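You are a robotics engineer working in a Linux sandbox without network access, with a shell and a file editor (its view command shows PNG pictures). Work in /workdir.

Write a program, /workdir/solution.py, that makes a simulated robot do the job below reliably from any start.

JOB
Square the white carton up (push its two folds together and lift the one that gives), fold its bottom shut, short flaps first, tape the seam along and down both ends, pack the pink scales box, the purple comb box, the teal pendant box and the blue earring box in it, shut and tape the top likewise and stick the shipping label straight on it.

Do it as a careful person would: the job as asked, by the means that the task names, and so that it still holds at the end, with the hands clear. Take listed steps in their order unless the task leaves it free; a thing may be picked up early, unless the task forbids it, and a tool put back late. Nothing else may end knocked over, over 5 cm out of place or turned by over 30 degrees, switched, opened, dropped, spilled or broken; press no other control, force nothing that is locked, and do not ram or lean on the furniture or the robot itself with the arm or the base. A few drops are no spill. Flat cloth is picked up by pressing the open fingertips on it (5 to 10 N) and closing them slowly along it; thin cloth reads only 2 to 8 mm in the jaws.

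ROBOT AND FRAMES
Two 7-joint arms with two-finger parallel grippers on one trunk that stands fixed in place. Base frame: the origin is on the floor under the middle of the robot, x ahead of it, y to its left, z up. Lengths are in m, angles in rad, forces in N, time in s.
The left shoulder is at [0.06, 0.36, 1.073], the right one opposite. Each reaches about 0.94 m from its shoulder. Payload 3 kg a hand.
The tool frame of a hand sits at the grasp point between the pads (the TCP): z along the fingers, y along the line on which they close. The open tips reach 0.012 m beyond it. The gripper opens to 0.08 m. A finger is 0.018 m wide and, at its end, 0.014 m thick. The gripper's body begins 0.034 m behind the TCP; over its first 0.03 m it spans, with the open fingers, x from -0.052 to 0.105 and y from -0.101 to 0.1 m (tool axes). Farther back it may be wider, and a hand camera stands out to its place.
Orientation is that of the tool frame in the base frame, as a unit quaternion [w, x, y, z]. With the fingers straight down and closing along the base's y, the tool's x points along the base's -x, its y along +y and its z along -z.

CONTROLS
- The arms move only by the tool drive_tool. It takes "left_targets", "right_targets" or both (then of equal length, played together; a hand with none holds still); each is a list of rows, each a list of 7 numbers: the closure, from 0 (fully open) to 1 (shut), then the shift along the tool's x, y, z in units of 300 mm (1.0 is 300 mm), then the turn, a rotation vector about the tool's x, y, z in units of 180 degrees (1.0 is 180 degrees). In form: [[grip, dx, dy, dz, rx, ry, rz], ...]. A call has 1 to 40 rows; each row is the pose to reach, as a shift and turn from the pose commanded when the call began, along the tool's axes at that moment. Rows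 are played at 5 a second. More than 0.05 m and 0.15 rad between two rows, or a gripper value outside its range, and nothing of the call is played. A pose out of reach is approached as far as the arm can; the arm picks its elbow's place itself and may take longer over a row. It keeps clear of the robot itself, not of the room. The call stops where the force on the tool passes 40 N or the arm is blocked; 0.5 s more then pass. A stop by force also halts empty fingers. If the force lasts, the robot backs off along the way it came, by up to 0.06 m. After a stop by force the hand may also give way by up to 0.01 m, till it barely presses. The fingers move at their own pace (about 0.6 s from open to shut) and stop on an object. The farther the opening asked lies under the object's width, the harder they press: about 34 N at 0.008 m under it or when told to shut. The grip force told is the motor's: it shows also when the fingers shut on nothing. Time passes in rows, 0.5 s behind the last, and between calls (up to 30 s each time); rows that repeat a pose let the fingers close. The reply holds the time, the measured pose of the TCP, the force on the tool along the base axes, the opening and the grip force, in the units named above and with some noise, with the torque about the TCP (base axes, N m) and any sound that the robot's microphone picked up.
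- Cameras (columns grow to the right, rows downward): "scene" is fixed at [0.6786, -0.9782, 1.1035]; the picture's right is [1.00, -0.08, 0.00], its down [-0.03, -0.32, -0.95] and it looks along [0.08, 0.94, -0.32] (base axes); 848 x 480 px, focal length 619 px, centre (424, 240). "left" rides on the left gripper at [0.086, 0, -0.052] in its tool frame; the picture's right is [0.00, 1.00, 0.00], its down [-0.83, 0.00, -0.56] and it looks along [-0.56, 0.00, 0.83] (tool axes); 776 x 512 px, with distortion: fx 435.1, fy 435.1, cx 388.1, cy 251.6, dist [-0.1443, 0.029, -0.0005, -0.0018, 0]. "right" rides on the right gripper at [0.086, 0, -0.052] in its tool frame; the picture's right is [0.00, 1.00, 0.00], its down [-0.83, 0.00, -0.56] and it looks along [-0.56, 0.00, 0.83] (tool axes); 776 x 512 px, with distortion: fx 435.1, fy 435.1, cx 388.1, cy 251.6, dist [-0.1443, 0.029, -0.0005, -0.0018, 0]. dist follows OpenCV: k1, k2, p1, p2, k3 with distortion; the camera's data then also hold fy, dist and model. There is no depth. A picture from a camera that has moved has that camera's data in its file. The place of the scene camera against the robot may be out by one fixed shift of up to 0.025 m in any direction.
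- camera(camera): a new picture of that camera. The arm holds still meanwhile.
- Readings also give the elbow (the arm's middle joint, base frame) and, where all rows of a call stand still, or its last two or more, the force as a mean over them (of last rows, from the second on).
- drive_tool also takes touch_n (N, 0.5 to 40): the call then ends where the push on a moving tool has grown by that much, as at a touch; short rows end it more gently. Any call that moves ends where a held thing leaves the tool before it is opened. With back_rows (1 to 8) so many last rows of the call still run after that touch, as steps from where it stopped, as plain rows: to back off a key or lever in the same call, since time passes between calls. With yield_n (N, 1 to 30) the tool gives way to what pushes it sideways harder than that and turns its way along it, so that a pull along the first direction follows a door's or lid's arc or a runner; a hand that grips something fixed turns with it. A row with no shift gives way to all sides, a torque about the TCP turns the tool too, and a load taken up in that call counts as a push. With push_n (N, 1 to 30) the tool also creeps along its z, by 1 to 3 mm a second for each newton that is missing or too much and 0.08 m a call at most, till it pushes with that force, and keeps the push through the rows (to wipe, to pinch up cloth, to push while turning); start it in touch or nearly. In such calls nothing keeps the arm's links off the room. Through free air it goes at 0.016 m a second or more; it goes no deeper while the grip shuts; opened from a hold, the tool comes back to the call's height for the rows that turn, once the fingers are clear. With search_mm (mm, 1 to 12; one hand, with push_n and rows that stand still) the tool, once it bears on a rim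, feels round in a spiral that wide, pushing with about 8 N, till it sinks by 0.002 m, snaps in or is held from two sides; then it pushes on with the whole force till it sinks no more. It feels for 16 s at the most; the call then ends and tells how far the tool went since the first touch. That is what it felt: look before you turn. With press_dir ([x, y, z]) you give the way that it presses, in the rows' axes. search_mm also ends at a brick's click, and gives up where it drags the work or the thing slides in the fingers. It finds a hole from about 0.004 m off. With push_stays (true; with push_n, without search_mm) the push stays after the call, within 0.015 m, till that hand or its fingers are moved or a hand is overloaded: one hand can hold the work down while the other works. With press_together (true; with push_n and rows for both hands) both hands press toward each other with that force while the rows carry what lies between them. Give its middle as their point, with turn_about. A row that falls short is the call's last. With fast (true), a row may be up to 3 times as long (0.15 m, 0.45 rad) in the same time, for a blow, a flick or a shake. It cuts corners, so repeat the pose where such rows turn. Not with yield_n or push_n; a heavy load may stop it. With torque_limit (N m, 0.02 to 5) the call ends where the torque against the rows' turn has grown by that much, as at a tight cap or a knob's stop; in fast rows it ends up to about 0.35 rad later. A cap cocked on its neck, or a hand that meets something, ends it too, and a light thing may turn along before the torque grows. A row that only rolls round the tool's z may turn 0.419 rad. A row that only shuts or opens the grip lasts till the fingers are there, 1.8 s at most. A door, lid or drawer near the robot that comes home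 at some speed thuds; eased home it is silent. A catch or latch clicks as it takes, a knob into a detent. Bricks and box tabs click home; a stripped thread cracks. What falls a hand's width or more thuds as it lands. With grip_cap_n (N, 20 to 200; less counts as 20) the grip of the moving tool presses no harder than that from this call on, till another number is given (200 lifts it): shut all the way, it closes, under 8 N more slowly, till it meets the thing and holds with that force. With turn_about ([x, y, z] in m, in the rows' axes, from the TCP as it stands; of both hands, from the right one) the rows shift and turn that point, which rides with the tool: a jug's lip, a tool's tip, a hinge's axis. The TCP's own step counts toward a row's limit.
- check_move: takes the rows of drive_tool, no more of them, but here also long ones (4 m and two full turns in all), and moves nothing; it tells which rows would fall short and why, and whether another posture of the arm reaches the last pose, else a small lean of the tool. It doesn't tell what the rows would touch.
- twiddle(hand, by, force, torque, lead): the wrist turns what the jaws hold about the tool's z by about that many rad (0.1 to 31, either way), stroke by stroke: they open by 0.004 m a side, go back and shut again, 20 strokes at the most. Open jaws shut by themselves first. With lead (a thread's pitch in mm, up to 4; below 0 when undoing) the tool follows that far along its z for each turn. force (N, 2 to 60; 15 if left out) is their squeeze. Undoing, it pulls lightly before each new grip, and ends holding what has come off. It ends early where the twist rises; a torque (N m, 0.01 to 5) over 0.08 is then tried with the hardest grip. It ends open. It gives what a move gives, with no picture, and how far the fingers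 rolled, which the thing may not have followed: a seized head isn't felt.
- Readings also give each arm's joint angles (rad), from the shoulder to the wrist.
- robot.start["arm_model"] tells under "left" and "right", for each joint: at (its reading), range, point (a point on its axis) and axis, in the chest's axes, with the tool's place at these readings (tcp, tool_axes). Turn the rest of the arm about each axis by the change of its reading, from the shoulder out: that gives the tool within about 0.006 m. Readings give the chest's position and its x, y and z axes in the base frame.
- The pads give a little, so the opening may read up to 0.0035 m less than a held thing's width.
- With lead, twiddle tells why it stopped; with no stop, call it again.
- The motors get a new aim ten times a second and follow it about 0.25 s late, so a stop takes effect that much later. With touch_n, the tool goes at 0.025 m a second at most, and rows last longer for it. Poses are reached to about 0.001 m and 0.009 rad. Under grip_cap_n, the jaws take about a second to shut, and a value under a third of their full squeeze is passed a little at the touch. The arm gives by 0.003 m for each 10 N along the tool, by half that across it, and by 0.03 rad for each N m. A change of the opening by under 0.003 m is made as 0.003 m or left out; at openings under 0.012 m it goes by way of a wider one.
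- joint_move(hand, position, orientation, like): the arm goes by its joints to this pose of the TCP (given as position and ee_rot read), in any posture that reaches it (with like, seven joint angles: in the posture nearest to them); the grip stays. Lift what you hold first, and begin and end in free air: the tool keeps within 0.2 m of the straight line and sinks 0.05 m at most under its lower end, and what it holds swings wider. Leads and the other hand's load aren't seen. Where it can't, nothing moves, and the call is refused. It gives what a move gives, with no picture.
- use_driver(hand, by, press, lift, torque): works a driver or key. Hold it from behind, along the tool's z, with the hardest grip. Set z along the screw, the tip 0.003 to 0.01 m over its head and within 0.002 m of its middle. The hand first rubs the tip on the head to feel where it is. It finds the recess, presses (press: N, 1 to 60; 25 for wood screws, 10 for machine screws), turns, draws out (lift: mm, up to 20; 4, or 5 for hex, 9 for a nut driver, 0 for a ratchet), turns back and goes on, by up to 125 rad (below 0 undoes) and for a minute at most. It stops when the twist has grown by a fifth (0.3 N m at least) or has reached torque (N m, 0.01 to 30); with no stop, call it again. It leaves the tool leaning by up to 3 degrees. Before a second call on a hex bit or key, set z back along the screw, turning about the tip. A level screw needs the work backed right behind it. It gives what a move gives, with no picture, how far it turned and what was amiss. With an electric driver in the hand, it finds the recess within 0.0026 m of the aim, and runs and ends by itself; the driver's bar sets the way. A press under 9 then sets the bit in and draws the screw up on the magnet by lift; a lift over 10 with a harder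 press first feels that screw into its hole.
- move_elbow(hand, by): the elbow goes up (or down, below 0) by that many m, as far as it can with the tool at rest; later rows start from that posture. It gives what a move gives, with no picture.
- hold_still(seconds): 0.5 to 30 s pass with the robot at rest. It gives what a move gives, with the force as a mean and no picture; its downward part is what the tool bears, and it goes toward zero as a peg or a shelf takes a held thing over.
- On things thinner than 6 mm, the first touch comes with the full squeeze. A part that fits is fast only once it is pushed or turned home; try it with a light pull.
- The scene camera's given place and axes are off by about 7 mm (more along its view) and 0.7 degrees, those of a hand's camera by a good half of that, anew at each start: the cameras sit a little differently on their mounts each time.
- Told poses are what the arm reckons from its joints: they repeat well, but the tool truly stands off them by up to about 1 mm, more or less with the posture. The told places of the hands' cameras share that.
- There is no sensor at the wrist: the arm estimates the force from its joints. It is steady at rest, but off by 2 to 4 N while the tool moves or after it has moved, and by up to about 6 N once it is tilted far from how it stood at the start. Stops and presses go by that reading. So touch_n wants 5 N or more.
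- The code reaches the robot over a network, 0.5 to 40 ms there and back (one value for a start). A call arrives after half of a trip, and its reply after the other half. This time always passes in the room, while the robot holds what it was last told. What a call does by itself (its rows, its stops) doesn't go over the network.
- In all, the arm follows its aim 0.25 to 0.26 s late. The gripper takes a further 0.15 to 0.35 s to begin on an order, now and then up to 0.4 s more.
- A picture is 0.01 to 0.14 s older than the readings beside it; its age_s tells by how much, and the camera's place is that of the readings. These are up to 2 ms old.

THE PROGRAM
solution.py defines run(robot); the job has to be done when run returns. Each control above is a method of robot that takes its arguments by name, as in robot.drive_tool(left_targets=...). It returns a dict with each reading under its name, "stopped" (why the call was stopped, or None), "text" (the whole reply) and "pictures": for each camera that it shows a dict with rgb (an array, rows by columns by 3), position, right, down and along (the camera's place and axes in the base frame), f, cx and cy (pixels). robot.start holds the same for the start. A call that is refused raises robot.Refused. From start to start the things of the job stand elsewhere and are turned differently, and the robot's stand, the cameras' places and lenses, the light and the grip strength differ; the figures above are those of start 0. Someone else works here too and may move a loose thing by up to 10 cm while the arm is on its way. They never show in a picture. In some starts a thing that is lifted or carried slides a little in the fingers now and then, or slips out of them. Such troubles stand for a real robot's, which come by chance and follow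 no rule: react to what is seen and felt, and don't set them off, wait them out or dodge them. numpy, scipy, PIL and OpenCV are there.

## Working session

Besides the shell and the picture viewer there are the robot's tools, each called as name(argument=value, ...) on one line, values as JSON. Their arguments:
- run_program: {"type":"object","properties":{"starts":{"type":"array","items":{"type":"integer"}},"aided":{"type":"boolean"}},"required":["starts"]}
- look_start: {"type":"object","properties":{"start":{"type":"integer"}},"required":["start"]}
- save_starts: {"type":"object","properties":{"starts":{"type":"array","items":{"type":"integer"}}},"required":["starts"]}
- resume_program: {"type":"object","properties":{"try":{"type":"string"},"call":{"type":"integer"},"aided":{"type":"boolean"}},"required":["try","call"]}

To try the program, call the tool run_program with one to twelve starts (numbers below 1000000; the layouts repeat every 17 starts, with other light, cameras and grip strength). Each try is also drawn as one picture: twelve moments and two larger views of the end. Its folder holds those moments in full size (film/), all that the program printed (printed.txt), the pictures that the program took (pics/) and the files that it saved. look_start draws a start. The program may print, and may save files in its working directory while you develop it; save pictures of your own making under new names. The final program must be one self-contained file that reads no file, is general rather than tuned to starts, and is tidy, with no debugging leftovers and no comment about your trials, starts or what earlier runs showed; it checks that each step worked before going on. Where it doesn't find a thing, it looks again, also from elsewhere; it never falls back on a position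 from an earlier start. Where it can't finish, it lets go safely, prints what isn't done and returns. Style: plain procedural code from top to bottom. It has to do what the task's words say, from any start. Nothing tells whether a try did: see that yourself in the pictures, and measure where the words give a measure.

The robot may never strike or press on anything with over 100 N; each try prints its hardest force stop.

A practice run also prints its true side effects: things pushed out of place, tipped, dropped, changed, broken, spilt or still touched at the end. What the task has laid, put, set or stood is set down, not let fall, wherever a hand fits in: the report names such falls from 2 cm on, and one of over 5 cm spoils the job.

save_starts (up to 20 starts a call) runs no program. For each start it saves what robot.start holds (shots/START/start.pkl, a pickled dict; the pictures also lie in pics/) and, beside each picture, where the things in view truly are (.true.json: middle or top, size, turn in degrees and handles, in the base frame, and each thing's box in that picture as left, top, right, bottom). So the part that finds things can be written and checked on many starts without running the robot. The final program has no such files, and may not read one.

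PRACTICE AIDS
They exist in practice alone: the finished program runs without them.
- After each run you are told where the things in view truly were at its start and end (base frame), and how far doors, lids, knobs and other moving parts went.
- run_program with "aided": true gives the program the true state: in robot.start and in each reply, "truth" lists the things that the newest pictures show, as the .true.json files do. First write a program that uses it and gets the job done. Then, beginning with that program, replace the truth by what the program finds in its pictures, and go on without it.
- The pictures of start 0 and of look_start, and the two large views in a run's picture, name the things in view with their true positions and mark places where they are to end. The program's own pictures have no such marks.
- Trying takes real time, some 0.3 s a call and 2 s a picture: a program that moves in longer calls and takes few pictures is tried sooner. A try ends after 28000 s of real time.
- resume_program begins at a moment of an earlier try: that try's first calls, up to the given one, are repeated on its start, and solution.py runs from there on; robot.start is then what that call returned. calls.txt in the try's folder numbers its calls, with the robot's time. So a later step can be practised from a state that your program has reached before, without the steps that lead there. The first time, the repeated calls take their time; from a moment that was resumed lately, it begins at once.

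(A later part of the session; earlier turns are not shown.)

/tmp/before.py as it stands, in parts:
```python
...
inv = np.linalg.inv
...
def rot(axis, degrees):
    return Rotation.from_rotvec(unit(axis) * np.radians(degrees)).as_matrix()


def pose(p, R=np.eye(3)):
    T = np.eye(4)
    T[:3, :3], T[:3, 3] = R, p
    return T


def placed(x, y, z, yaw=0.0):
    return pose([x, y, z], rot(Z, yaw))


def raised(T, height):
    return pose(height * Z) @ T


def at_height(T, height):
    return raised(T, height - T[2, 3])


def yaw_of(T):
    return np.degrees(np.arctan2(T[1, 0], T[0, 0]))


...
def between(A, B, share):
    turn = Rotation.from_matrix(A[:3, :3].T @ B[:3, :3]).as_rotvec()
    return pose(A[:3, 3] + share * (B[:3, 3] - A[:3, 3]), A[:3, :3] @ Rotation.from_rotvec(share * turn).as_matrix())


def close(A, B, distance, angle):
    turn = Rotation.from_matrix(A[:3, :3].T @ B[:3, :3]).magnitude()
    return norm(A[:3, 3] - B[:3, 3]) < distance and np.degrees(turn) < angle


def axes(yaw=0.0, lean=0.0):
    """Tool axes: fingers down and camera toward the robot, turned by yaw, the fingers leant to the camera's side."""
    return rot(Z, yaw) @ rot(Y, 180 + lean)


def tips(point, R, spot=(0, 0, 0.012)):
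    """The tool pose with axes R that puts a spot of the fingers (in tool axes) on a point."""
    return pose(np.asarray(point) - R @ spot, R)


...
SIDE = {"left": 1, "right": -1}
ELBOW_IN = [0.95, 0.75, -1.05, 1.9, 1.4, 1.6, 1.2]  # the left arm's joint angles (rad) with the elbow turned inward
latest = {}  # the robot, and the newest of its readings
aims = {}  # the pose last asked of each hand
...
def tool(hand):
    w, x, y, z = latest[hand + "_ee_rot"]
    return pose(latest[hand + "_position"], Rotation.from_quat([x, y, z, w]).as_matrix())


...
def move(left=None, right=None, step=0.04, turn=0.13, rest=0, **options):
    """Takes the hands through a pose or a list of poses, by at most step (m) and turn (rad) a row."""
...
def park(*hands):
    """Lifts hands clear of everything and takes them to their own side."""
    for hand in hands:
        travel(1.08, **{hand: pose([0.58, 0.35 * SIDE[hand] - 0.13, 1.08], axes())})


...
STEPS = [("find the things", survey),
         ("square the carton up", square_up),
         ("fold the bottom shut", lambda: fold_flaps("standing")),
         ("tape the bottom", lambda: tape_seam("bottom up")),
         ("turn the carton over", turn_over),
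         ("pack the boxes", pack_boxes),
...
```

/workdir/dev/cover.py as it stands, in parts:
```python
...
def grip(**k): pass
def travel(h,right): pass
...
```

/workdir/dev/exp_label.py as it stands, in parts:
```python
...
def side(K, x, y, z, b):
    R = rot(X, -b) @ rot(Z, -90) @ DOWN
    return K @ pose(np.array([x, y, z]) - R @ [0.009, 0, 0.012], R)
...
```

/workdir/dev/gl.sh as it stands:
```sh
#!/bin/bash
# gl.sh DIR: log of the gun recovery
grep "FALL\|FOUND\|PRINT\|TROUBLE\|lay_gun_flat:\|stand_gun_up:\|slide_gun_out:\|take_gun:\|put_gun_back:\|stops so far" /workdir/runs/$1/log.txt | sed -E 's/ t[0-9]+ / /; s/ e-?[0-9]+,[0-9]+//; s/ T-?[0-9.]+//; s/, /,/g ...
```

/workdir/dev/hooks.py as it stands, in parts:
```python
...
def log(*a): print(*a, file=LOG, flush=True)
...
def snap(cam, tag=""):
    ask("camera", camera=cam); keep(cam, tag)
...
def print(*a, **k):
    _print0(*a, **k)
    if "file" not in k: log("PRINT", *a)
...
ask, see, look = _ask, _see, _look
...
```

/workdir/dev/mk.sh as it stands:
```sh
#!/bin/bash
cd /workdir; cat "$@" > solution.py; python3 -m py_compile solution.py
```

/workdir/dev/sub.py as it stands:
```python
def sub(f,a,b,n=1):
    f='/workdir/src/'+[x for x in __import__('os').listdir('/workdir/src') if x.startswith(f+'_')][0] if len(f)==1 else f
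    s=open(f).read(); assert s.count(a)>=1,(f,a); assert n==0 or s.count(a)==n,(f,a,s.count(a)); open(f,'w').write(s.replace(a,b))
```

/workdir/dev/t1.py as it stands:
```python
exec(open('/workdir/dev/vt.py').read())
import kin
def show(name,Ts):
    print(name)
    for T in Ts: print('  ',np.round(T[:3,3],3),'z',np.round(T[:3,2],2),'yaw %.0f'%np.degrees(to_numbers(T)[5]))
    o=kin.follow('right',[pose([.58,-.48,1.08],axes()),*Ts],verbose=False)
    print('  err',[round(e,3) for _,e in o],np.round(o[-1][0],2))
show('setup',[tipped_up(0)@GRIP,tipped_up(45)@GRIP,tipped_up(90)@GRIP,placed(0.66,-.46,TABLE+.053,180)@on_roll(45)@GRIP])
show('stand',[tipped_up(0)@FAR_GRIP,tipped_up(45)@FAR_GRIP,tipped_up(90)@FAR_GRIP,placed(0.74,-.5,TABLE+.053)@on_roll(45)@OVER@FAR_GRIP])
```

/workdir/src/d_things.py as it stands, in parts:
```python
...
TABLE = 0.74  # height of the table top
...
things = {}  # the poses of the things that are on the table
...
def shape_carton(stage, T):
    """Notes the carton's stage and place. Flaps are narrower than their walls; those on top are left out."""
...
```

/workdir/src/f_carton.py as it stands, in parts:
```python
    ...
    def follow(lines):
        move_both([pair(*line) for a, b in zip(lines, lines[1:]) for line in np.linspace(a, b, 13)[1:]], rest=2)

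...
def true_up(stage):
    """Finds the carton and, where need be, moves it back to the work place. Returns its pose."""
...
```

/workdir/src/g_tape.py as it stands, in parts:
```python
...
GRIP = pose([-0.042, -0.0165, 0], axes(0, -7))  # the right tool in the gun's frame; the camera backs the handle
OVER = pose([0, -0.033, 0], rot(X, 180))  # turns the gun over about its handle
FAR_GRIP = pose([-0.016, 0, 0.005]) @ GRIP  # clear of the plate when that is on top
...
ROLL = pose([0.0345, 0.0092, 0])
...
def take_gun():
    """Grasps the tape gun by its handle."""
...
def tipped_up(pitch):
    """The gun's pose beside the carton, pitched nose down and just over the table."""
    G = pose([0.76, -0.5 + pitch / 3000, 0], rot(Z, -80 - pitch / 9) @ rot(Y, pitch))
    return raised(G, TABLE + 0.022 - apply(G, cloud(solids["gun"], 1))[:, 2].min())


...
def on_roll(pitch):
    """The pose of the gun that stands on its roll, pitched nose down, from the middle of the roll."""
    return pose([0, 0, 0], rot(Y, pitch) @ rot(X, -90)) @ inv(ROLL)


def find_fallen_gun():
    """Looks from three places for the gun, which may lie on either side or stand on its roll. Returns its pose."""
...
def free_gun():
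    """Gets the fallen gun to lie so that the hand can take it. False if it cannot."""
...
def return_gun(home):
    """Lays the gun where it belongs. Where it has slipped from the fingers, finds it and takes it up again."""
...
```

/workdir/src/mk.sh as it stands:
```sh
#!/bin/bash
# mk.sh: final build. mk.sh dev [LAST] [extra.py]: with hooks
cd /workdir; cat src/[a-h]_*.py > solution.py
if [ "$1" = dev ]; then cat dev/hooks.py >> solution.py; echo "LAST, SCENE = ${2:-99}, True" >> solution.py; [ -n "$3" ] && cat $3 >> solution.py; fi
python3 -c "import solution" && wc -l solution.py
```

```bash
cd /workdir && grep -v "^   pic\|^   fit\|grip:169\|settle" runs/106_start45/log.txt | sed -n '/#### FALL/,$p' | sed -E 's/ T-?[0-9.]+//; s/, /,/g; s/C\[[^;]*;? ?//' | grep -v "^     = *$" | cut -c1-170 | head -90
```

```text
#### FALL 90
117 t251 locate/travel:198 r[705,-616,979] F[-1,-1,0] w49.8 e-44,130
   see gun True 0.76 [ 0.7237 -0.6158] -12.3 err [2 0 0] -0 0.6s
119 t253 hover/travel:198 r[714,-630,889] F[0,-1,1] w49.8 e-44,128
   see gun True 0.80 [ 0.7232 -0.6168] -11.1 err [ 1 -1  0] 1 0.7s
121 t256 hover/travel:198 r[679,-625,824] F[1,-1,0] w49.8 e-45,127
   see gun True 0.93 [ 0.7221 -0.6166] -11.6 err [ 0 -1  0] 0 0.7s
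123 t260 go/take_gun:1027 r[679,-625,768] F[-1,0,-1] w49.8 e-46,124
     = gun[.721 -.616 .769] y-11.0 t0
125 t263 go:1549 r[679,-625,793] F[0,-1,-4] w22.0 e-46,125
     = gun[.721 -.616 .794] y-11.0 t0
126 t272 go:1550 r[744,-468,959] F[2,-2,-5] w22.0 e-50,118
     = gun[.761 -.474 .919] y-88.0 t83
127 t273 go:1550 r[743,-470,957] F[2,-2,-6] w22.0 e-51,116
     = gun[.761 -.472 .917] y-94.0 t89
128 t276 go:1552 r[696,-460,894] F[3,-2,-5] w22.0 e-51,116
     = gun[.68 -.461 .854] y-180.0 t90
129 t279 go:1553 r[696,-460,867] F[3,-2,-3] w22.0 e-51,114 TOUCH
     = gun[.68 -.462 .826] y-180.0 t90
     = gun[.674 -.462 .827] y180.0 t90
131 t282 go:1554 r[702,-529,874] F[2,-2,-1] w50.0 e-54,107
132 t290 find_fallen_gun/travel:198 r[520,-551,1080] F[1,0,1] w50.0 e-37,140
134 t292 find_fallen_gun/travel:198 r[549,-281,1081] F[1,-2,0] w50.0 e-34,140
137 t295 find_fallen_gun/travel:198 r[720,-300,1079] F[0,0,0] w50.0 e-37,134
FOUND [ 0.676 -0.463  0.825] yaw -179 pitch 50 up 0 ([0.674,-0.462,0.827],180.0)
140 t324 roomiest/travel:198 r[640,-402,888] F[0,0,0] w0.0 e-39,135
141 t333 go:1560 r[642,-486,861] F[1,2,-1] w0.0 e-44,133
     = gun[.688 -.478 .817] y-114.0 t90
142 t334 go:1560 r[643,-494,861] F[0,1,-1] w0.0 e-44,133
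143 t338 go:1561 r[619,-494,928] F[2,0,1] w0.0 e-42,137
147 t341 park/travel:198 l[580,220,1080] F[0,-1,-2] w69.5 e36,139
148 t343 park/travel:198 r[580,-480,1079] F[2,-1,0] w49.6 e-37,139
150 t346 find_fallen_gun/travel:198 r[521,-550,1079] F[0,0,-1] w79.6 e-36,140
152 t349 find_fallen_gun/travel:198 r[551,-280,1080] F[1,1,0] w79.6 e-32,140
154 t351 find_fallen_gun/travel:198 r[720,-300,1080] F[1,0,1] w79.6 e-40,133
FOUND [ 0.687 -0.48   0.818] yaw -109 pitch 30 up 0 ([0.688,-0.478,0.817],-114.0)
157 t374 roomiest/travel:198 r[679,-503,880] F[0,0,-1] w79.6 e-50,129
158 t378 free_gun/lay_gun_flat:1260 r[679,-504,820] F[0,0,0] w79.6 e-51,126
     = gun[.691 -.478 .817] y-112.0 t90
160 t388 free_gun/lay_gun_flat:1262 r[714,-512,827] F[1,0,-5] w54.7 e-57,123
     = gun[.705 -.486 .825] y-57.0 t70
161 t391 free_gun/lay_gun_flat:1262 r[682,-528,818] F[3,-1,-5] w54.7 e-63,118
     = gun[.673 -.501 .818] y-47.0 t45
     = gun[.651 -.494 .794] y-28.0 t46
163 t396 free_gun/lay_gun_flat:1264 r[637,-550,868] F[2,-1,-1] w79.6 e-64,121
     = gun[.614 -.539 .769] y-34.0 t0
165 t403 find_fallen_gun/travel:198 r[521,-550,1080] F[2,-2,0] w79.6 e-44,139
167 t405 find_fallen_gun/travel:198 r[550,-280,1080] F[2,-1,0] w79.6 e-40,139
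169 t408 find_fallen_gun/travel:198 r[720,-300,1079] F[0,0,0] w79.6 e-27,133
FOUND [ 0.617 -0.54   0.769] yaw -33 pitch -0 up 1 None
172 t428 locate/travel:198 r[597,-540,980] F[0,-1,0] w49.8 e-33,136
   see gun True 0.83 [ 0.6153 -0.5402] -33.9 err [ 1 -1  0] 0 0.7s
174 t431 hover/travel:198 r[600,-550,888] F[0,-1,0] w49.8 e-30,132
   see gun True 0.81 [ 0.6143 -0.5394] -34.3 err [0 0 0] -0 0.7s
176 t433 hover/travel:198 r[570,-529,824] F[1,0,-3] w49.8 e-28,130
   see gun True 0.93 [ 0.6127 -0.5393] -33.4 err [-1  0  0] 1 0.7s
178 t437 return_gun/take_gun:1027 r[570,-530,768] F[1,1,0] w49.8 e-25,125
181 t442 return_gun/put_gun_back:1038 r[679,-625,794] F[2,-1,-3] w22.0 e-30,118
     = gun[.723 -.616 .795] y-11.0 t0
182 t445 return_gun/put_gun_back:1039 r[679,-625,768] F[0,1,-3] w22.0 e-29,115 TOUCH
     = gun[.723 -.616 .769] y-11.0 t0
184 t448 return_gun/put_gun_back:1042 r[679,-625,969] F[0,-1,0] w50.0 e-28,124
#### FALL 90
187 t450 locate/travel:198 r[703,-618,980] F[-1,-1,0] w50.0 e-31,123
   see gun True 0.73 [ 0.7243 -0.6167] -11.4 err [ 1 -1  0] -0 0.8s
189 t453 hover/travel:198 r[715,-632,889] F[1,-1,0] w50.0 e-30,119
   see gun True 0.83 [ 0.723  -0.6166] -11.4 err [ 0 -1  0] -0 0.6s
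191 t455 hover/travel:198 r[678,-624,824] F[1,0,1] w50.0 e-29,118
   see gun True 0.93 [ 0.721  -0.6168] -10.7 err [-2 -1  0] 0 0.7s
193 t459 go/take_gun:1027 r[678,-624,769] F[2,0,-2] w50.0 e-29,115
195 t462 go:1549 r[678,-625,793] F[0,0,-4] w22.0 e-29,117
     = gun[.723 -.616 .793] y-11.0 t0
196 t470 go:1550 r[743,-461,951] F[1,-1,-4] w22.0 e-35,109 right hand out of reach,approached as far as the arm can: row 36 (row 36: joint 1 at its end (1 is at the shoul
     = gun[.761 -.477 .914] y-86.0 t65
TROUBLE the arm stopped: a pose is out of reach [('go',1550),('move',159),('drive',145)]
[[1.304,-0.063,-1.025,2.082,-0.058,1.096,0.307],[-2.861,-1.538,1.536,1.22,2.306,2.393,0.93]] [[0.134,0.3561,1.3911],[0.386,-0.3509,1.0859]]
PRINT TROUBLE fall the arm stopped: a pose is out of reach
     = gun[.761 -.478 .913] y-86.0 t65
```

View /workdir/runs/106_start45/film.png

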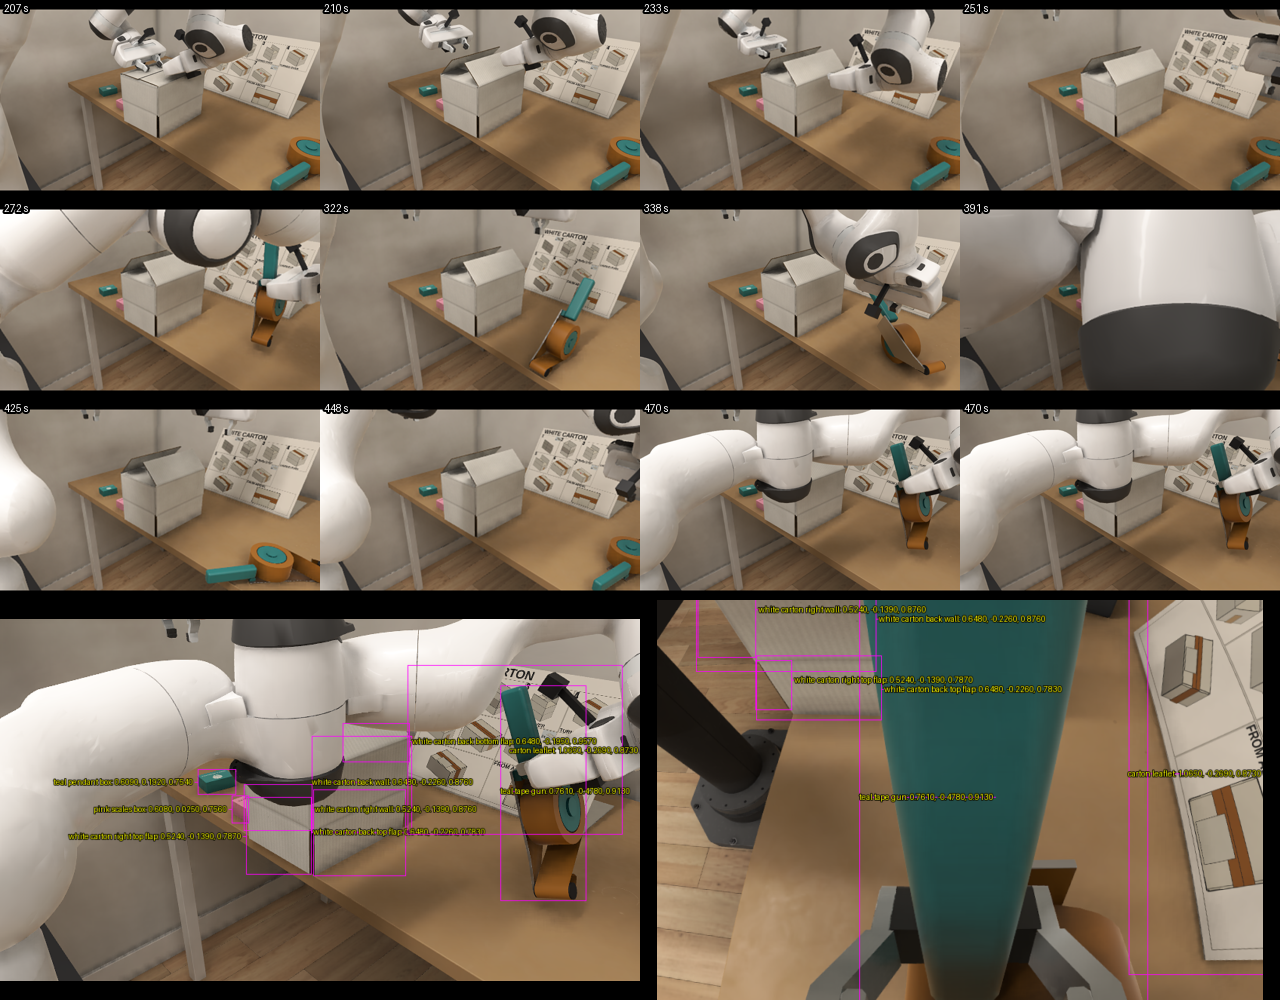

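```bash
cd /workdir && PYTHONPATH=dev python3 - <<'E'
from sub import sub
sub('b','''def tuck_elbow(goal):
    """Takes the left hand high above a goal in a posture that keeps the elbow inward, off the room's wall."""
    if latest["left_elbow"][1] < 0.3 and close(aims["left"], goal, 0.25, 45):
        return
    move(left=at_height(aims["left"], max(1.08, aims["left"][2, 3])))
    T = at_height(goal, 1.08)
    x, y, z, w = Rotation.from_matrix(T[:3, :3]).as_quat()
    for _ in range(4):
        try:
            ask("joint_move", hand="left", position=T[:3, 3].tolist(), orientation=[w, x, y, z], like=ELBOW_IN)
            aims["left"] = tool("left")
            return
        except Trouble:  # there is no way from here, so part of it is gone by the tool
            move(left=between(aims["left"], T, 0.3))
''','''def change_posture(hand, T, like):
    """Takes a hand through free air to T, with the arm's joints near some angles."""
    x, y, z, w = Rotation.from_matrix(T[:3, :3]).as_quat()
    for _ in range(4):
        try:
            ask("joint_move", hand=hand, position=T[:3, 3].tolist(), orientation=[w, x, y, z], like=like)
            aims[hand] = tool(hand)
            return
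        except Trouble:  # there is no way from here, so part of it is gone by the tool
            move(**{hand: between(aims[hand], T, 0.3)})


def tuck_elbow(goal):
    """Takes the left hand high above a goal in a posture that keeps the elbow inward, off the room's wall."""
    if latest["left_elbow"][1] > 0.3 or not close(aims["left"], goal, 0.25, 45):
        move(left=at_height(aims["left"], max(1.08, aims["left"][2, 3])))
        change_posture("left", at_height(goal, 1.08), ELBOW_IN)
''')
sub('b','''ELBOW_IN = [0.95, 0.75, -1.05, 1.9, 1.4, 1.6, 1.2]  # the left arm's joint angles (rad) with the elbow turned inward
''','''ELBOW_IN = [0.95, 0.75, -1.05, 1.9, 1.4, 1.6, 1.2]  # the left arm's joint angles (rad) with the elbow turned inward
ELBOW_UP = [-0.2, 0, 0, 2.1, 0, 1, -0.2]  # the right arm's at rest
''')
sub('b','''        travel(1.08, **{hand: pose([0.58, 0.35 * SIDE[hand] - 0.13, 1.08], axes())})
''','''        travel(1.08, **{hand: pose([0.58, 0.35 * SIDE[hand] - 0.13, 1.08], axes())})
        if hand == "right" and abs(latest["right_joint angles"][0]) > 1:  # the shoulder has wound up
            change_posture(hand, aims[hand], ELBOW_UP)
''')
sub('g','''            grip(right=0.08)
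            G = find_fallen_gun()''','''            grip(right=0.08)
            park("right")
            G = find_fallen_gun()''')
sub('g','''                grip(right=0.05)
                park("left", "right")
                if not free_gun():''','''                park("left")
                if not free_gun():''')
sub('g','placed(0.74, -0.5, TABLE + 0.053) @ on_roll(45)','placed(0.74, -0.5, TABLE + 0.053, -50) @ on_roll(45)')
E
cat >> dev/t1.py <<'E'
for h in (-40,-50,-60): show('stand%d'%h,[tipped_up(0)@FAR_GRIP,tipped_up(45)@FAR_GRIP,tipped_up(90)@FAR_GRIP,placed(0.74,-.5,TABLE+.053,h)@on_roll(45)@OVER@FAR_GRIP])
print(kin.follow('right',[pose([.58,-.48,1.08],axes())]))
E
python3 dev/t1.py | tail -22; grep -n "park(" src/*.py
```

```text
   [ 0.693 -0.505  0.877] z [ 0.09  0.99 -0.09] yaw -50
  err [np.float64(0.0), np.float64(0.0), np.float64(0.0), np.float64(0.0), np.float64(0.0)] [-0.7   1.06  0.22  1.29  1.02  1.74 -0.  ]
stand-40
   [ 0.734 -0.446  0.796] z [ 0.02 -0.12 -0.99] yaw -80
   [ 0.74  -0.449  0.936] z [-0.05  0.61 -0.79] yaw -85
   [ 0.744 -0.475  0.974] z [-0.    0.99 -0.12] yaw -90
   [ 0.701 -0.473  0.877] z [ 0.7   0.7  -0.09] yaw -90
  err [np.float64(0.0), np.float64(0.0), np.float64(0.0), np.float64(0.0), np.float64(0.0)] [-0.73  0.71  0.31  1.95  1.7   1.18 -0.32]
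stand-50
   [ 0.734 -0.446  0.796] z [ 0.02 -0.12 -0.99] yaw -80
   [ 0.74  -0.449  0.936] z [-0.05  0.61 -0.79] yaw -85
   [ 0.744 -0.475  0.974] z [-0.    0.99 -0.12] yaw -90
   [ 0.706 -0.467  0.877] z [ 0.82  0.57 -0.09] yaw -100
  err [np.float64(0.0), np.float64(0.0), np.float64(0.0), np.float64(0.0), np.float64(0.0)] [-0.71  0.67  0.34  2.02  1.94  1.09 -0.43]
stand-60
   [ 0.734 -0.446  0.796] z [ 0.02 -0.12 -0.99] yaw -80
   [ 0.74  -0.449  0.936] z [-0.05  0.61 -0.79] yaw -85
   [ 0.744 -0.475  0.974] z [-0.    0.99 -0.12] yaw -90
   [ 0.712 -0.462  0.877] z [ 0.9   0.42 -0.09] yaw -110
  err [np.float64(0.0), np.float64(0.0), np.float64(0.0), np.float64(0.0), np.float64(0.0)] [-0.69  0.64  0.37  2.07  2.19  1.03 -0.56]
right [ 0.58 -0.48  1.08] err 0.000 worst 0.000 [-0.07 -0.05 -0.15  2.1  -0.01  1.09 -0.22] margin 0.93 j4
[(array([-0.07  , -0.0484, -0.1545,  2.1023, -0.0083,  1.087 , -0.2205]), np.float64(3.3780312455034426e-08))]
src/b_move.py:119:def park(*hands):
src/e_boxes.py:181:    park("right")
src/f_carton.py:19:        park("left")
src/g_tape.py:202:        park(hand)
src/g_tape.py:313:            park("right")
src/g_tape.py:335:                park("left")
src/g_tape.py:339:                    return park("right")
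src/g_tape.py:361:        park("left")
src/g_tape.py:430:    park("right")
src/g_tape.py:432:    park("left")
src/h_run.py:24:            park(hand)
```

```bash
cd /workdir && PYTHONPATH=dev python3 - <<'E'
from sub import sub
sub('b','''def park(*hands):
    """Lifts hands clear of everything and takes them to their own side."""
    for hand in hands:
        travel(1.08, **{hand: pose([0.58, 0.35 * SIDE[hand] - 0.13, 1.08], axes())})
        if hand == "right" and abs(latest["right_joint angles"][0]) > 1:  # the shoulder has wound up
            change_posture(hand, aims[hand], ELBOW_UP)
''','''def park(hand):
    """Lifts a hand clear of everything and takes it to its own side."""
    travel(1.08, **{hand: pose([0.58, 0.35 * SIDE[hand] - 0.13, 1.08], axes())})
    if hand == "right" and abs(latest["right_joint angles"][0]) > 1:  # the shoulder has wound up
        change_posture(hand, aims[hand], ELBOW_UP)
''')
sub('g','''            grip(right=0.08)
            park("right")
''','''            park("right")
            grip(right=0.08)
''')
sub('g','''                park("left")
                if not free_gun():''','''                grip(right=0.05)
                park("left")
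                if not free_gun():''')
E
cat >> dev/hooks.py <<'E'
_park0 = park
def park(hand):
    _park0(hand)
    if hand == "right": log("   joints", np.round(latest["right_joint angles"], 2))
E
cat > dev/x_up.py <<'E'

# experiment: put the gun upside down, then recover
def go():
    shape_carton("bottom up", things["carton"]); S = raised(true_up("bottom up"), 0.0535); park("left"); home = None
    for end in ((0.74, -0.48, 110), (0.7, -0.52, 200), (0.72, -0.46, 150)):
        log("#### FALL", end)
        take_gun(); home = things["gun"] if home is None else home
        move(right=raised(aims["right"], 0.025), step=0.01)
        move(right=[tipped_up(q) for q in np.linspace(0, 90, 10)] @ GRIP, step=0.02, turn=0.09, rest=2)
        standing = placed(0.66, -0.46, TABLE + 0.053, 180) @ on_roll(45) @ GRIP
        move(right=raised(standing, 0.03), step=0.02, turn=0.09, rest=2)
        move(right=raised(standing, -0.01), step=0.003, touch_n=6)
        grip(right=0.05); move(right=aims["right"] @ pose(-0.07 * Z), step=0.01); park("right"); grip(right=0.08)
        G = find_fallen_gun()
        middle, edge = placed(*(G @ ROLL)[:3, 3], yaw_of(G)), pose([0, 0.027, -0.053])
        last = placed(end[0], end[1], middle[2, 3], end[2])
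        T = tips([0, 0, 0], axes(180, 0), 0.028 * Z)
        try:
            travel(1.04, right=raised(middle @ T, 0.06))
            move(right=middle @ T, step=0.005, touch_n=8); grip(right=0)
            move(right=[last @ T] + [last @ edge @ pose(0.003 * Z, rot(X, -a)) @ inv(edge) @ T for a in (15, 30, 45)], step=0.008, turn=0.06, touch_n=20)
            grip(right=0.08); move(right=aims["right"] @ pose(-0.07 * Z), step=0.005)
        except Trouble as t: log("PRINT setup", t)
        snap("scene", "fell")
        return_gun(home); park("right")
        snap("scene", "back")
STEPS[3] = ("fall", go)
FROM = "092_start45"
E
sed -i 's/FOUND\\|/FOUND\\|joints\\|change_posture\\|/' dev/gl.sh; src/mk.sh dev 4 dev/x_up.py
```

```text
1579 solution.py
```

resume_program(try="092_start45", call=95, aided=true)

```text
start 45: the program ran to its end; ended at 960 s after 299 calls; force stops 0; side effects: none; picture: runs/107_start45/film.png
truly, at the start (base frame, m): white carton middle [0.712, -0.223, 0.742], turned -78.0 degrees; pink scales box middle [0.608, 0.025, 0.756], turned 180.0 degrees; white carton inside top [0.668, -0.232, 0.828], turned -78.0 degrees; purple comb box middle [0.762, 0.02, 0.752], turned 103.0 degrees; teal pendant box middle [0.609, 0.192, 0.754], turned 171.0 degrees; blue earring box middle [0.723, 0.165, 0.755], turned 167.0 degrees; shipping label middle [0.875, 0.052, 0.815], turned -106.0 degrees; white carton back bottom flap middle [0.654, -0.408, 0.752], turned to 0.0 degrees (shut 90.0, open 0.0); white carton front bottom flap middle [0.62, -0.242, 0.742], turned to 0.0 degrees (shut 90.0, open 0.0); white carton right bottom flap middle [0.665, -0.442, 0.745], turned to -0.0 degrees (shut 90.0, open 0.0);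 white carton left bottom flap middle [0.616, -0.206, 0.749], turned to 0.0 degrees (shut 90.0, open 0.0); white carton back wall middle [0.746, -0.389, 0.752], turned to 178.0 degrees (shut 90.0, open 0.0); white carton left wall middle [0.705, -0.188, 0.749], turned to 2.0 degrees (shut 90.0, open 0.0); white carton back top flap middle [0.838, -0.37, 0.752], turned to 0.0 degrees (shut 90.0, open 0.0); white carton front top flap middle [0.804, -0.204, 0.742], turned to 0.0 degrees (shut 90.0, open 0.0); white carton left top flap middle [0.793, -0.17, 0.749], turned to 0.0 degrees (shut 90.0, open 0.0)
truly, at the end (base frame, m): white carton middle [0.642, -0.052, 0.876], turned -180.0 degrees; pink scales box middle [0.608, 0.025, 0.756], turned 180.0 degrees; teal pendant box middle [0.609, 0.192, 0.754], turned 171.0 degrees; shipping label middle [0.875, 0.052, 0.815], turned -106.0 degrees; white carton back bottom flap middle [0.647, -0.195, 0.957], turned to 45.8 degrees (shut 90.0, open 0.0); white carton back wall middle [0.647, -0.226, 0.876], turned to 88.4 degrees (shut 90.0, open 0.0); white carton front bottom flap middle [0.642, -0.083, 0.958], turned to 45.0 degrees (shut 90.0, open 0.0); white carton right bottom flap middle [0.566, -0.138, 0.924], turned to 88.5 degrees (shut 90.0, open 0.0); teal tape gun middle [0.724, -0.616, 0.769], turned -12.0 degrees; white carton back top flap middle [0.647, -0.225, 0.783], turned to 0.8 degrees (shut 90.0, open 0.0); white carton right wall middle [0.523, -0.139, 0.876], turned to 91.6 degrees (shut 90.0, open 0.0); white carton front top flap middle [0.642, -0.053, 0.783], turned to 0.5 degrees (shut 90.0, open 0.0); white carton left wall middle [0.767, -0.139, 0.876], turned to 91.6 degrees (shut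 90.0, open 0.0)
truly, parts that move: white carton back bottom flap turns from 90 (shut) to 0 (open) degrees: 0 at the start, 0 to 45.9 on the way, 45.8 at the end; white carton front bottom flap turns from 90 (shut) to 0 (open) degrees: 0 at the start, 0 to 45.3 on the way, 45 at the end; white carton right bottom flap turns from 90 (shut) to 0 (open) degrees: -0 at the start, -0 to 88.7 on the way, 88.5 at the end; white carton left bottom flap turns from 90 (shut) to 0 (open) degrees: 0 at the start, 0 to 95.9 on the way, 95.8 at the end; white carton back wall turns from 90 (shut) to 0 (open) degrees: 178 at the start, 88.1 to 178 on the way, 88.4 at the end; white carton left wall turns from 90 (shut) to 0 (open) degrees: 2 at the start, 2 to 91.9 on the way, 91.6 at the end; white carton back top flap turns from 90 (shut) to 0 (open) degrees: 0 at the start, 0 to 0.9 on the way, 0.8 at the end; white carton front top flap turns from 90 (shut) to 0 (open) degrees: 0 at the start, 0 to 0.5 on the way, 0.5 at the end
The tape gun is not free yet, because a held thing slipped out of the fingers.
The tape gun is not free yet, because the arm stopped: a pose is out of reach.
The tape gun is not free yet, because the arm stopped: a pose is out of reach.
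The tape gun is not free yet, because the arm stopped: a pose is out of reach.
The tape gun is not free yet, because the arm stopped: a pose is out of reach.
The tape gun is not free yet, because the arm stopped: a pose is out of reach.
The tape gun is not free yet, because the arm stopped: a pose is out of reach.
The tape gun is not free yet, because the arm stopped: a pose is out of reach.
The tape gun is left where it fell.
The tape gun is not back yet, because the arm stopped: a pose is out of reach.
The tape gun is not free yet, because the arm stopped: a pose is out of reach.
The tape gun is not free yet, because the arm stopped: a pose is out of reach.
The tape gun is not free yet, because the arm stopped: a pose is out of reach.
The tape gun is not free yet, because the arm stopped: a pose is out of reach.
The tape gun is not free yet, because the arm stopped: a pose is out of reach.
```

```bash
cd /workdir && grep -v "^   pic\|^   fit\|grip:169\|settle\|find_fallen_gun/travel\|hover/\|see gun" runs/107_start45/log.txt | sed -n '/#### FALL/,$p' | sed -E 's/ T-?[0-9.]+//; s/, /,/g; s/C\[[^;]*;? ?//' | grep -v "^     = *$" | cut -c1-200 | head -110
```

```text
#### FALL (0.74,-0.48,110)
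116 t245 take_gun/grip:170 r[645,-418,929] F[2,-2,0] w49.8 e-49,125
117 t251 locate/travel:202 r[705,-616,980] F[1,-1,0] w49.8 e-44,130
123 t259 go/take_gun:1032 r[679,-623,769] F[0,-2,-1] w49.8 e-46,124
124 t261 take_gun/grip:170 r[679,-623,769] F[0,-2,-1] w22.0 e-46,124
     = gun[.722 -.615 .769] y-12.0 t0
125 t262 go:1559 r[679,-623,793] F[1,-3,-4] w22.0 e-45,125
     = gun[.721 -.615 .793] y-12.0 t0
126 t271 go:1560 r[744,-468,959] F[1,-1,-5] w21.9 e-50,118
     = gun[.761 -.45 .915] y-87.0 t83
127 t272 go:1560 r[744,-470,957] F[3,-2,-5] w21.9 e-51,116
     = gun[.761 -.447 .915] y-86.0 t89
128 t275 go:1562 r[696,-460,894] F[2,-1,-5] w21.9 e-51,115
     = gun[.679 -.437 .853] y-179.0 t89
129 t278 go:1563 r[696,-460,868] F[2,-1,-3] w21.9 e-51,114 TOUCH
     = gun[.679 -.437 .827] y-179.0 t89
130 t279 go/grip:170 r[696,-460,868] F[2,-1,1] w49.8 e-51,113
     = gun[.673 -.439 .827] y-180.0 t90
131 t281 go:1564 r[703,-530,875] F[1,-2,0] w49.8 e-54,107
132 t289 park/travel:202 r[579,-480,1080] F[0,1,-1] w49.8 e-37,139
   joints [-0.32 -0.05  0.09  2.1   0.01  1.09 -0.23]
133 t290 go/grip:170 r[579,-480,1080] F[0,1,-1] w79.8 e-37,139
FOUND [ 0.675 -0.44   0.825] yaw -178 pitch 50 up 0 ([0.673,-0.439,0.827],-180.0)
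140 t324 go/travel:202 r[660,-440,881] F[1,0,0] w79.8 e-40,133
141 t327 go:1571 r[660,-440,822] F[0,-1,1] w79.8 e-41,130
     = gun[.758 -.436 .802] y-176.0 t90
142 t328 go/grip:170 r[660,-440,822] F[0,-1,0] w4.0 e-41,130
     = gun[.756 -.465 .803] y-179.0 t90
143 t335 go:1572 r[706,-493,835] F[0,-4,1] w4.0 e-45,129 TOUCH
     = gun[.723 -.59 .808] y109.0 t116
144 t337 go/grip:170 r[705,-492,836] F[0,-1,1] w80.0 e-45,129
     = gun[.72 -.591 .807] y107.0 t117
145 t340 go:1573 r[676,-502,898] F[2,-1,0] w80.0 e-43,133
     = gun[.637 -.588 .769] y86.0 t178
     = gun[.637 -.588 .769] y86.0 t177
147 t342 return_gun/grip:170 r[676,-501,898] F[1,-1,0] w0.0 e-43,133
     = gun[.637 -.59 .767] y86.0 t176
148 t343 return_gun/grip:170 r[676,-501,898] F[1,-1,0] w50.3 e-43,133
149 t344 park/travel:202 l[580,220,1080] F[2,-2,2] w69.5 e36,139
150 t349 park/travel:202 r[579,-479,1080] F[1,0,-1] w50.3 e-37,139
   joints [-0.41 -0.05  0.18  2.11  0.01  1.08 -0.24]
152 t351 free_gun/grip:170 r[580,-481,1080] F[1,0,0] w80.0 e-37,139
FOUND [ 0.641 -0.592  0.767] yaw 85 pitch -4 up -1 None
159 t368 roomiest/grip:170 r[720,-301,1080] F[2,-1,0] w50.0 e-38,134
160 t373 roomiest/travel:202 r[619,-650,828] F[2,0,1] w50.0 e-53,128
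161 t376 free_gun/stand_gun_up:1274 r[619,-650,768] F[1,0,0] w50.0 e-55,124
162 t378 stand_gun_up/grip:170 r[618,-650,768] F[0,0,0] w22.0 e-55,124
     = gun[.641 -.59 .768] y85.0 t176
163 t386 free_gun/stand_gun_up:1278 r[735,-444,819] F[1,0,-6] w22.0 e-34,125
     = gun[.727 -.508 .808] y-80.0 t173
164 t390 free_gun/stand_gun_up:1278 r[742,-459,966] F[3,-1,0] w0.0 e-46,123 stopped in row 18 (right hand): the held thing left the tool; the commanded pose is now the measured one
     = gun[.687 -.439 .769] y-60.0 t0
PRINT The tape gun is not free yet,because a held thing slipped out of the fingers.
165 t395 park/travel:202 r[580,-480,1080] F[1,-2,0] w0.0 e-38,139
   joints [-0.21 -0.04 -0.02  2.1   0.    1.09 -0.23]
166 t397 free_gun/grip:170 r[580,-480,1080] F[1,-2,0] w80.0 e-38,139
FOUND [ 0.689 -0.441  0.769] yaw -60 pitch -0 up 1 ([0.687,-0.439,0.769],-60.0)
173 t419 take_gun/grip:170 r[720,-300,1080] F[1,0,0] w50.0 e-36,134
174 t422 locate/travel:202 r[669,-441,980] F[2,2,0] w50.0 e-39,135
180 t431 return_gun/take_gun:1032 r[652,-413,769] F[1,-1,0] w50.0 e-36,128
181 t432 take_gun/grip:170 r[652,-413,769] F[2,-1,0] w22.0 e-36,128
     = gun[.687 -.439 .769] y-59.0 t0
183 t436 return_gun/put_gun_back:1043 r[678,-623,795] F[1,0,-5] w22.0 e-50,125
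     = gun[.72 -.615 .795] y-13.0 t0
184 t440 return_gun/put_gun_back:1044 r[678,-623,769] F[1,0,-4] w22.0 e-50,124 TOUCH
     = gun[.721 -.615 .769] y-13.0 t0
185 t441 put_gun_back/grip:170 r[678,-623,769] F[1,-1,0] w50.0 e-50,124
     = gun[.721 -.615 .769] y-12.0 t0
186 t442 return_gun/put_gun_back:1047 r[680,-623,968] F[0,-1,-1] w50.0 e-46,133
187 t445 park/travel:202 r[580,-481,1080] F[0,1,-1] w50.0 e-37,139
   joints [-0.53 -0.05  0.3   2.11  0.02  1.08 -0.25]
#### FALL (0.7,-0.52,200)
190 t446 take_gun/grip:170 r[580,-480,1080] F[0,-1,-1] w50.0 e-37,139
191 t449 locate/travel:202 r[704,-615,980] F[0,1,-2] w50.0 e-47,130
198 t458 go/take_gun:1032 r[678,-625,769] F[1,-1,-2] w50.0 e-50,124
199 t460 take_gun/grip:170 r[678,-625,769] F[2,-1,-1] w22.0 e-50,124
     = gun[.72 -.616 .769] y-11.0 t0
200 t461 go:1559 r[678,-624,793] F[3,-1,-6] w22.0 e-50,125
     = gun[.72 -.616 .793] y-11.0 t0
201 t470 go:1560 r[744,-468,959] F[1,0,-5] w22.0 e-52,118
     = gun[.761 -.474 .919] y-88.0 t83
202 t471 go:1560 r[743,-471,958] F[1,-2,-4] w22.0 e-53,116
     = gun[.76 -.471 .918] y33.0 t90
203 t474 go:1562 r[697,-461,900] F[4,-2,8] w26.8 e-53,115
     = gun[.595 -.46 .82] y178.0 t90
204 t475 go:1563 r[698,-461,901] F[3,-1,1] w26.2 e-53,115 TOUCH
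     = gun[.596 -.46 .82] y178.0 t90
205 t477 go/grip:170 r[698,-461,901] F[2,-1,-1] w49.8 e-53,115
     = gun[.602 -.46 .819] y178.0 t90
206 t479 go:1564 r[704,-530,904] F[1,-3,-3] w49.8 e-55,109
     = gun[.606 -.475 .818] y159.0 t90
207 t487 park/travel:202 r[579,-480,1077] F[1,-1,0] w49.8 e-37,139
     = gun[.684 -.506 .789] y158.0 t90
   joints [-0.57 -0.06  0.34  2.11  0.02  1.08 -0.24]
209 t489 go/grip:170 r[579,-480,1080] F[0,-1,-1] w79.8 e-37,139
FOUND [ 0.682 -0.505  0.79 ] yaw 158 pitch -20 up 0 ([0.684,-0.506,0.789],158.0)
216 t510 go/travel:202 r[648,-492,880] F[0,-3,0] w79.8 e-45,132
217 t512 go:1571 r[648,-492,832] F[1,-1,0] w79.8 e-46,130 TOUCH
     = gun[.694 -.509 .789] y159.0 t90
218 t514 go/grip:170 r[648,-492,832] F[0,-1,1] w54.1 e-46,130
     = gun[.692 -.512 .789] y159.0 t90
219 t517 go:1572 r[686,-512,832] F[1,0,-1] w54.0 e-48,127 TOUCH
     = gun[.734 -.508 .789] y-172.0 t90
220 t518 go/grip:170 r[686,-512,832] F[0,0,-1] w80.0 e-48,127
221 t521 go:1573 r[687,-512,902] F[0,0,-1] w80.0 e-47,131
223 t523 return_gun/grip:170 r[687,-512,901] F[0,0,-1] w0.0 e-47,131
224 t524 return_gun/grip:170 r[687,-512,901] F[0,0,-1] w49.8 e-47,131
225 t525 park/travel:202 l[580,221,1080] F[1,-2,-1] w69.5 e36,139
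226 t528 park/travel:202 r[580,-480,1080] F[0,-1,-1] w49.8 e-37,139
   joints [-0.7  -0.05  0.46  2.1   0.02  1.08 -0.25]
```

```bash
cd /workdir && grep -v "^   pic\|^   fit\|grip:170\|settle\|find_fallen_gun/travel\|hover/\|see gun" runs/107_start45/log.txt | sed -n '/^226 /,$p' | sed -E 's/ T-?[0-9.]+//; s/, /,/g; s/C\[[^;]*;? ?//' | grep -v "^     = *$" | cut -c1-330 | head -24; echo ...;  grep -v "^   pic\|^   fit\|grip:170\|settle\|find_fallen_gun/travel\|hover/\|see gun" runs/107_start45/log.txt | sed -n '/left where/,$p' | sed -E 's/ T-?[0-9.]+//; s/, /,/g; s/C\[[^;]*;? ?//' | grep -v "^     = *$" | cut -c1-250 | head -70
```

```text
226 t528 park/travel:202 r[580,-480,1080] F[0,-1,-1] w49.8 e-37,139
   joints [-0.7  -0.05  0.46  2.1   0.02  1.08 -0.25]
FOUND [ 0.733 -0.51   0.79 ] yaw -172 pitch -20 up 0 ([0.734,-0.508,0.789],-172.0)
235 t555 roomiest/travel:202 r[725,-576,888] F[1,-1,-1] w0.0 e-54,116
236 t558 free_gun/lay_gun_flat:1265 r[726,-576,828] F[0,-1,1] w0.0 e-54,114
238 t566 free_gun/lay_gun_flat:1267 r[712,-486,862] F[1,-1,0] w0.0 e-54,118
     = gun[.722 -.381 .769] y168.0 t0
240 t570 free_gun/lay_gun_flat:1269 r[732,-498,928] F[2,-1,-2] w0.0 e-52,119
241 t576 park/travel:202 r[580,-480,1080] F[1,0,0] w0.0 e-36,139
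242 t578 park/change_posture:186 l[580,220,1080] F[2,-3,0] w69.5 e36,139 r[580,-480,1080] F[-1,-1,1] T-0.07 w0.0 e-37,139
   joints [-0.47 -0.05  0.24  2.1   0.01  1.08 -0.23]
FOUND [ 0.721 -0.381  0.769] yaw 168 pitch -0 up 1 ([0.722,-0.381,0.769],168.0)
252 t605 roomiest/travel:202 r[686,-384,868] F[2,-1,0] w50.3 e-41,131
254 t611 free_gun/slide_gun_out:1243 r[685,-384,806] F[1,0,-1] w50.3 e-42,128 TOUCH
     = gun[.723 -.381 .769] y168.0 t0
255 t620 free_gun/slide_gun_out:1245 r[741,-501,806] F[0,-3,8] w50.5 e-43,123
     = gun[.778 -.527 .769] y131.0 t0
256 t623 free_gun/slide_gun_out:1245 r[741,-500,806] F[0,-1,8] w50.3 e-41,124
     = gun[.763 -.542 .769] y106.0 t0
257 t628 park/travel:202 r[581,-479,1081] F[1,-1,-1] w50.3 e-38,139
   joints [-0.25 -0.05  0.03  2.1  -0.    1.09 -0.22]
FOUND [ 0.764 -0.54   0.769] yaw 106 pitch -0 up 1 ([0.763,-0.542,0.769],106.0)
267 t655 locate/travel:202 r[740,-541,980] F[1,0,-1] w50.0 e-44,130
273 t666 return_gun/take_gun:1032 r[792,-577,768] F[0,-1,0] w50.0 e-50,111
...
PRINT The tape gun is left where it fell.
343 t836 park/travel:202 r[785,-510,1042] F[0,-2,0] w0.0 e-46,117 right hand out of reach,approached as far as the arm can: row 1 (row 1: the arm is stretched; short by 0.013 m and 0.0 rad)
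PRINT The tape gun is not back yet,because the arm stopped: a pose is out of reach.
346 t840 park/travel:202 l[580,220,1080] F[3,-1,-1] w69.5 e36,139
347 t840 park/travel:202 r[783,-510,1051] F[2,-1,0] w50.2 e-45,116 right hand out of reach,approached as far as the arm can: row 1 (row 1: the arm is stretched; short by 0.029 m and 0.0 rad)
PRINT The tape gun is not free yet,because the arm stopped: a pose is out of reach.
348 t841 park/travel:202 r[781,-510,1056] F[1,-2,0] w50.2 e-45,115 right hand out of reach,approached as far as the arm can: row 1 (row 1: the arm is stretched; short by 0.024 m and 0.0 rad)
PRINT The tape gun is not free yet,because the arm stopped: a pose is out of reach.
349 t842 park/travel:202 r[780,-510,1058] F[0,-1,-1] w50.2 e-45,116 right hand out of reach,approached as far as the arm can: row 1 (row 1: the arm is stretched; short by 0.022 m and 0.0 rad)
PRINT The tape gun is not free yet,because the arm stopped: a pose is out of reach.
350 t842 park/travel:202 r[779,-510,1063] F[0,0,-1] w50.2 e-45,116 right hand out of reach,approached as far as the arm can: row 1 (row 1: the arm is stretched; short by 0.017 m and 0.0 rad)
PRINT The tape gun is not free yet,because the arm stopped: a pose is out of reach.
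351 t843 park/travel:202 r[778,-509,1071] F[1,1,0] w50.2 e-45,117 right hand out of reach,approached as far as the arm can: row 1 (row 1: the arm is stretched; short by 0.009 m and 0.0 rad)
PRINT The tape gun is not free yet,because the arm stopped: a pose is out of reach.
352 t850 park/travel:202 r[579,-481,1081] F[1,0,-1] w50.2 e-38,139
   joints [-0.22 -0.04  0.    2.1  -0.    1.09 -0.23]
FOUND [ 0.858 -0.423  0.769] yaw 134 pitch -0 up 1 ([0.859,-0.424,0.769],134.0)
362 t882 roomiest/travel:202 r[828,-403,866] F[1,0,0] w50.0 e-42,118
364 t888 free_gun/slide_gun_out:1243 r[828,-405,806] F[0,-1,0] w50.0 e-42,115 TOUCH
     = gun[.859 -.424 .769] y133.0 t0
365 t896 free_gun/slide_gun_out:1245 r[741,-500,807] F[0,-2,8] w50.0 e-45,123
     = gun[.751 -.535 .769] y91.0 t0
366 t899 free_gun/slide_gun_out:1245 r[741,-500,807] F[-1,0,7] w50.2 e-43,124
     = gun[.728 -.534 .769] y54.0 t0
367 t903 park/travel:202 r[579,-480,1079] F[2,-2,-1] w50.0 e-37,139
   joints [-0.3  -0.04  0.07  2.1   0.    1.09 -0.22]
FOUND [ 0.73  -0.533  0.769] yaw 55 pitch -0 up 1 ([0.728,-0.534,0.769],54.0)
378 t932 locate/travel:202 r[711,-533,979] F[1,0,-2] w50.0 e-43,132
385 t943 return_gun/take_gun:1032 r[717,-577,769] F[1,-1,-1] w50.0 e-50,121
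     = gun[.728 -.533 .769] y54.0 t0
388 t949 return_gun/put_gun_back:1043 r[678,-623,796] F[2,0,-5] w22.0 e-47,126
     = gun[.723 -.616 .796] y-12.0 t0
389 t953 return_gun/put_gun_back:1044 r[678,-624,769] F[3,-2,-4] w22.0 e-47,124 TOUCH
     = gun[.723 -.616 .769] y-12.0 t0
     = gun[.724 -.616 .769] y-12.0 t0
391 t957 return_gun/put_gun_back:1047 r[680,-623,968] F[1,0,0] w50.0 e-44,133
392 t960 park/travel:202 r[580,-479,1080] F[1,-1,0] w50.0 e-37,139
   joints [-0.3  -0.05  0.07  2.1   0.    1.09 -0.22]
DONE real 784
```

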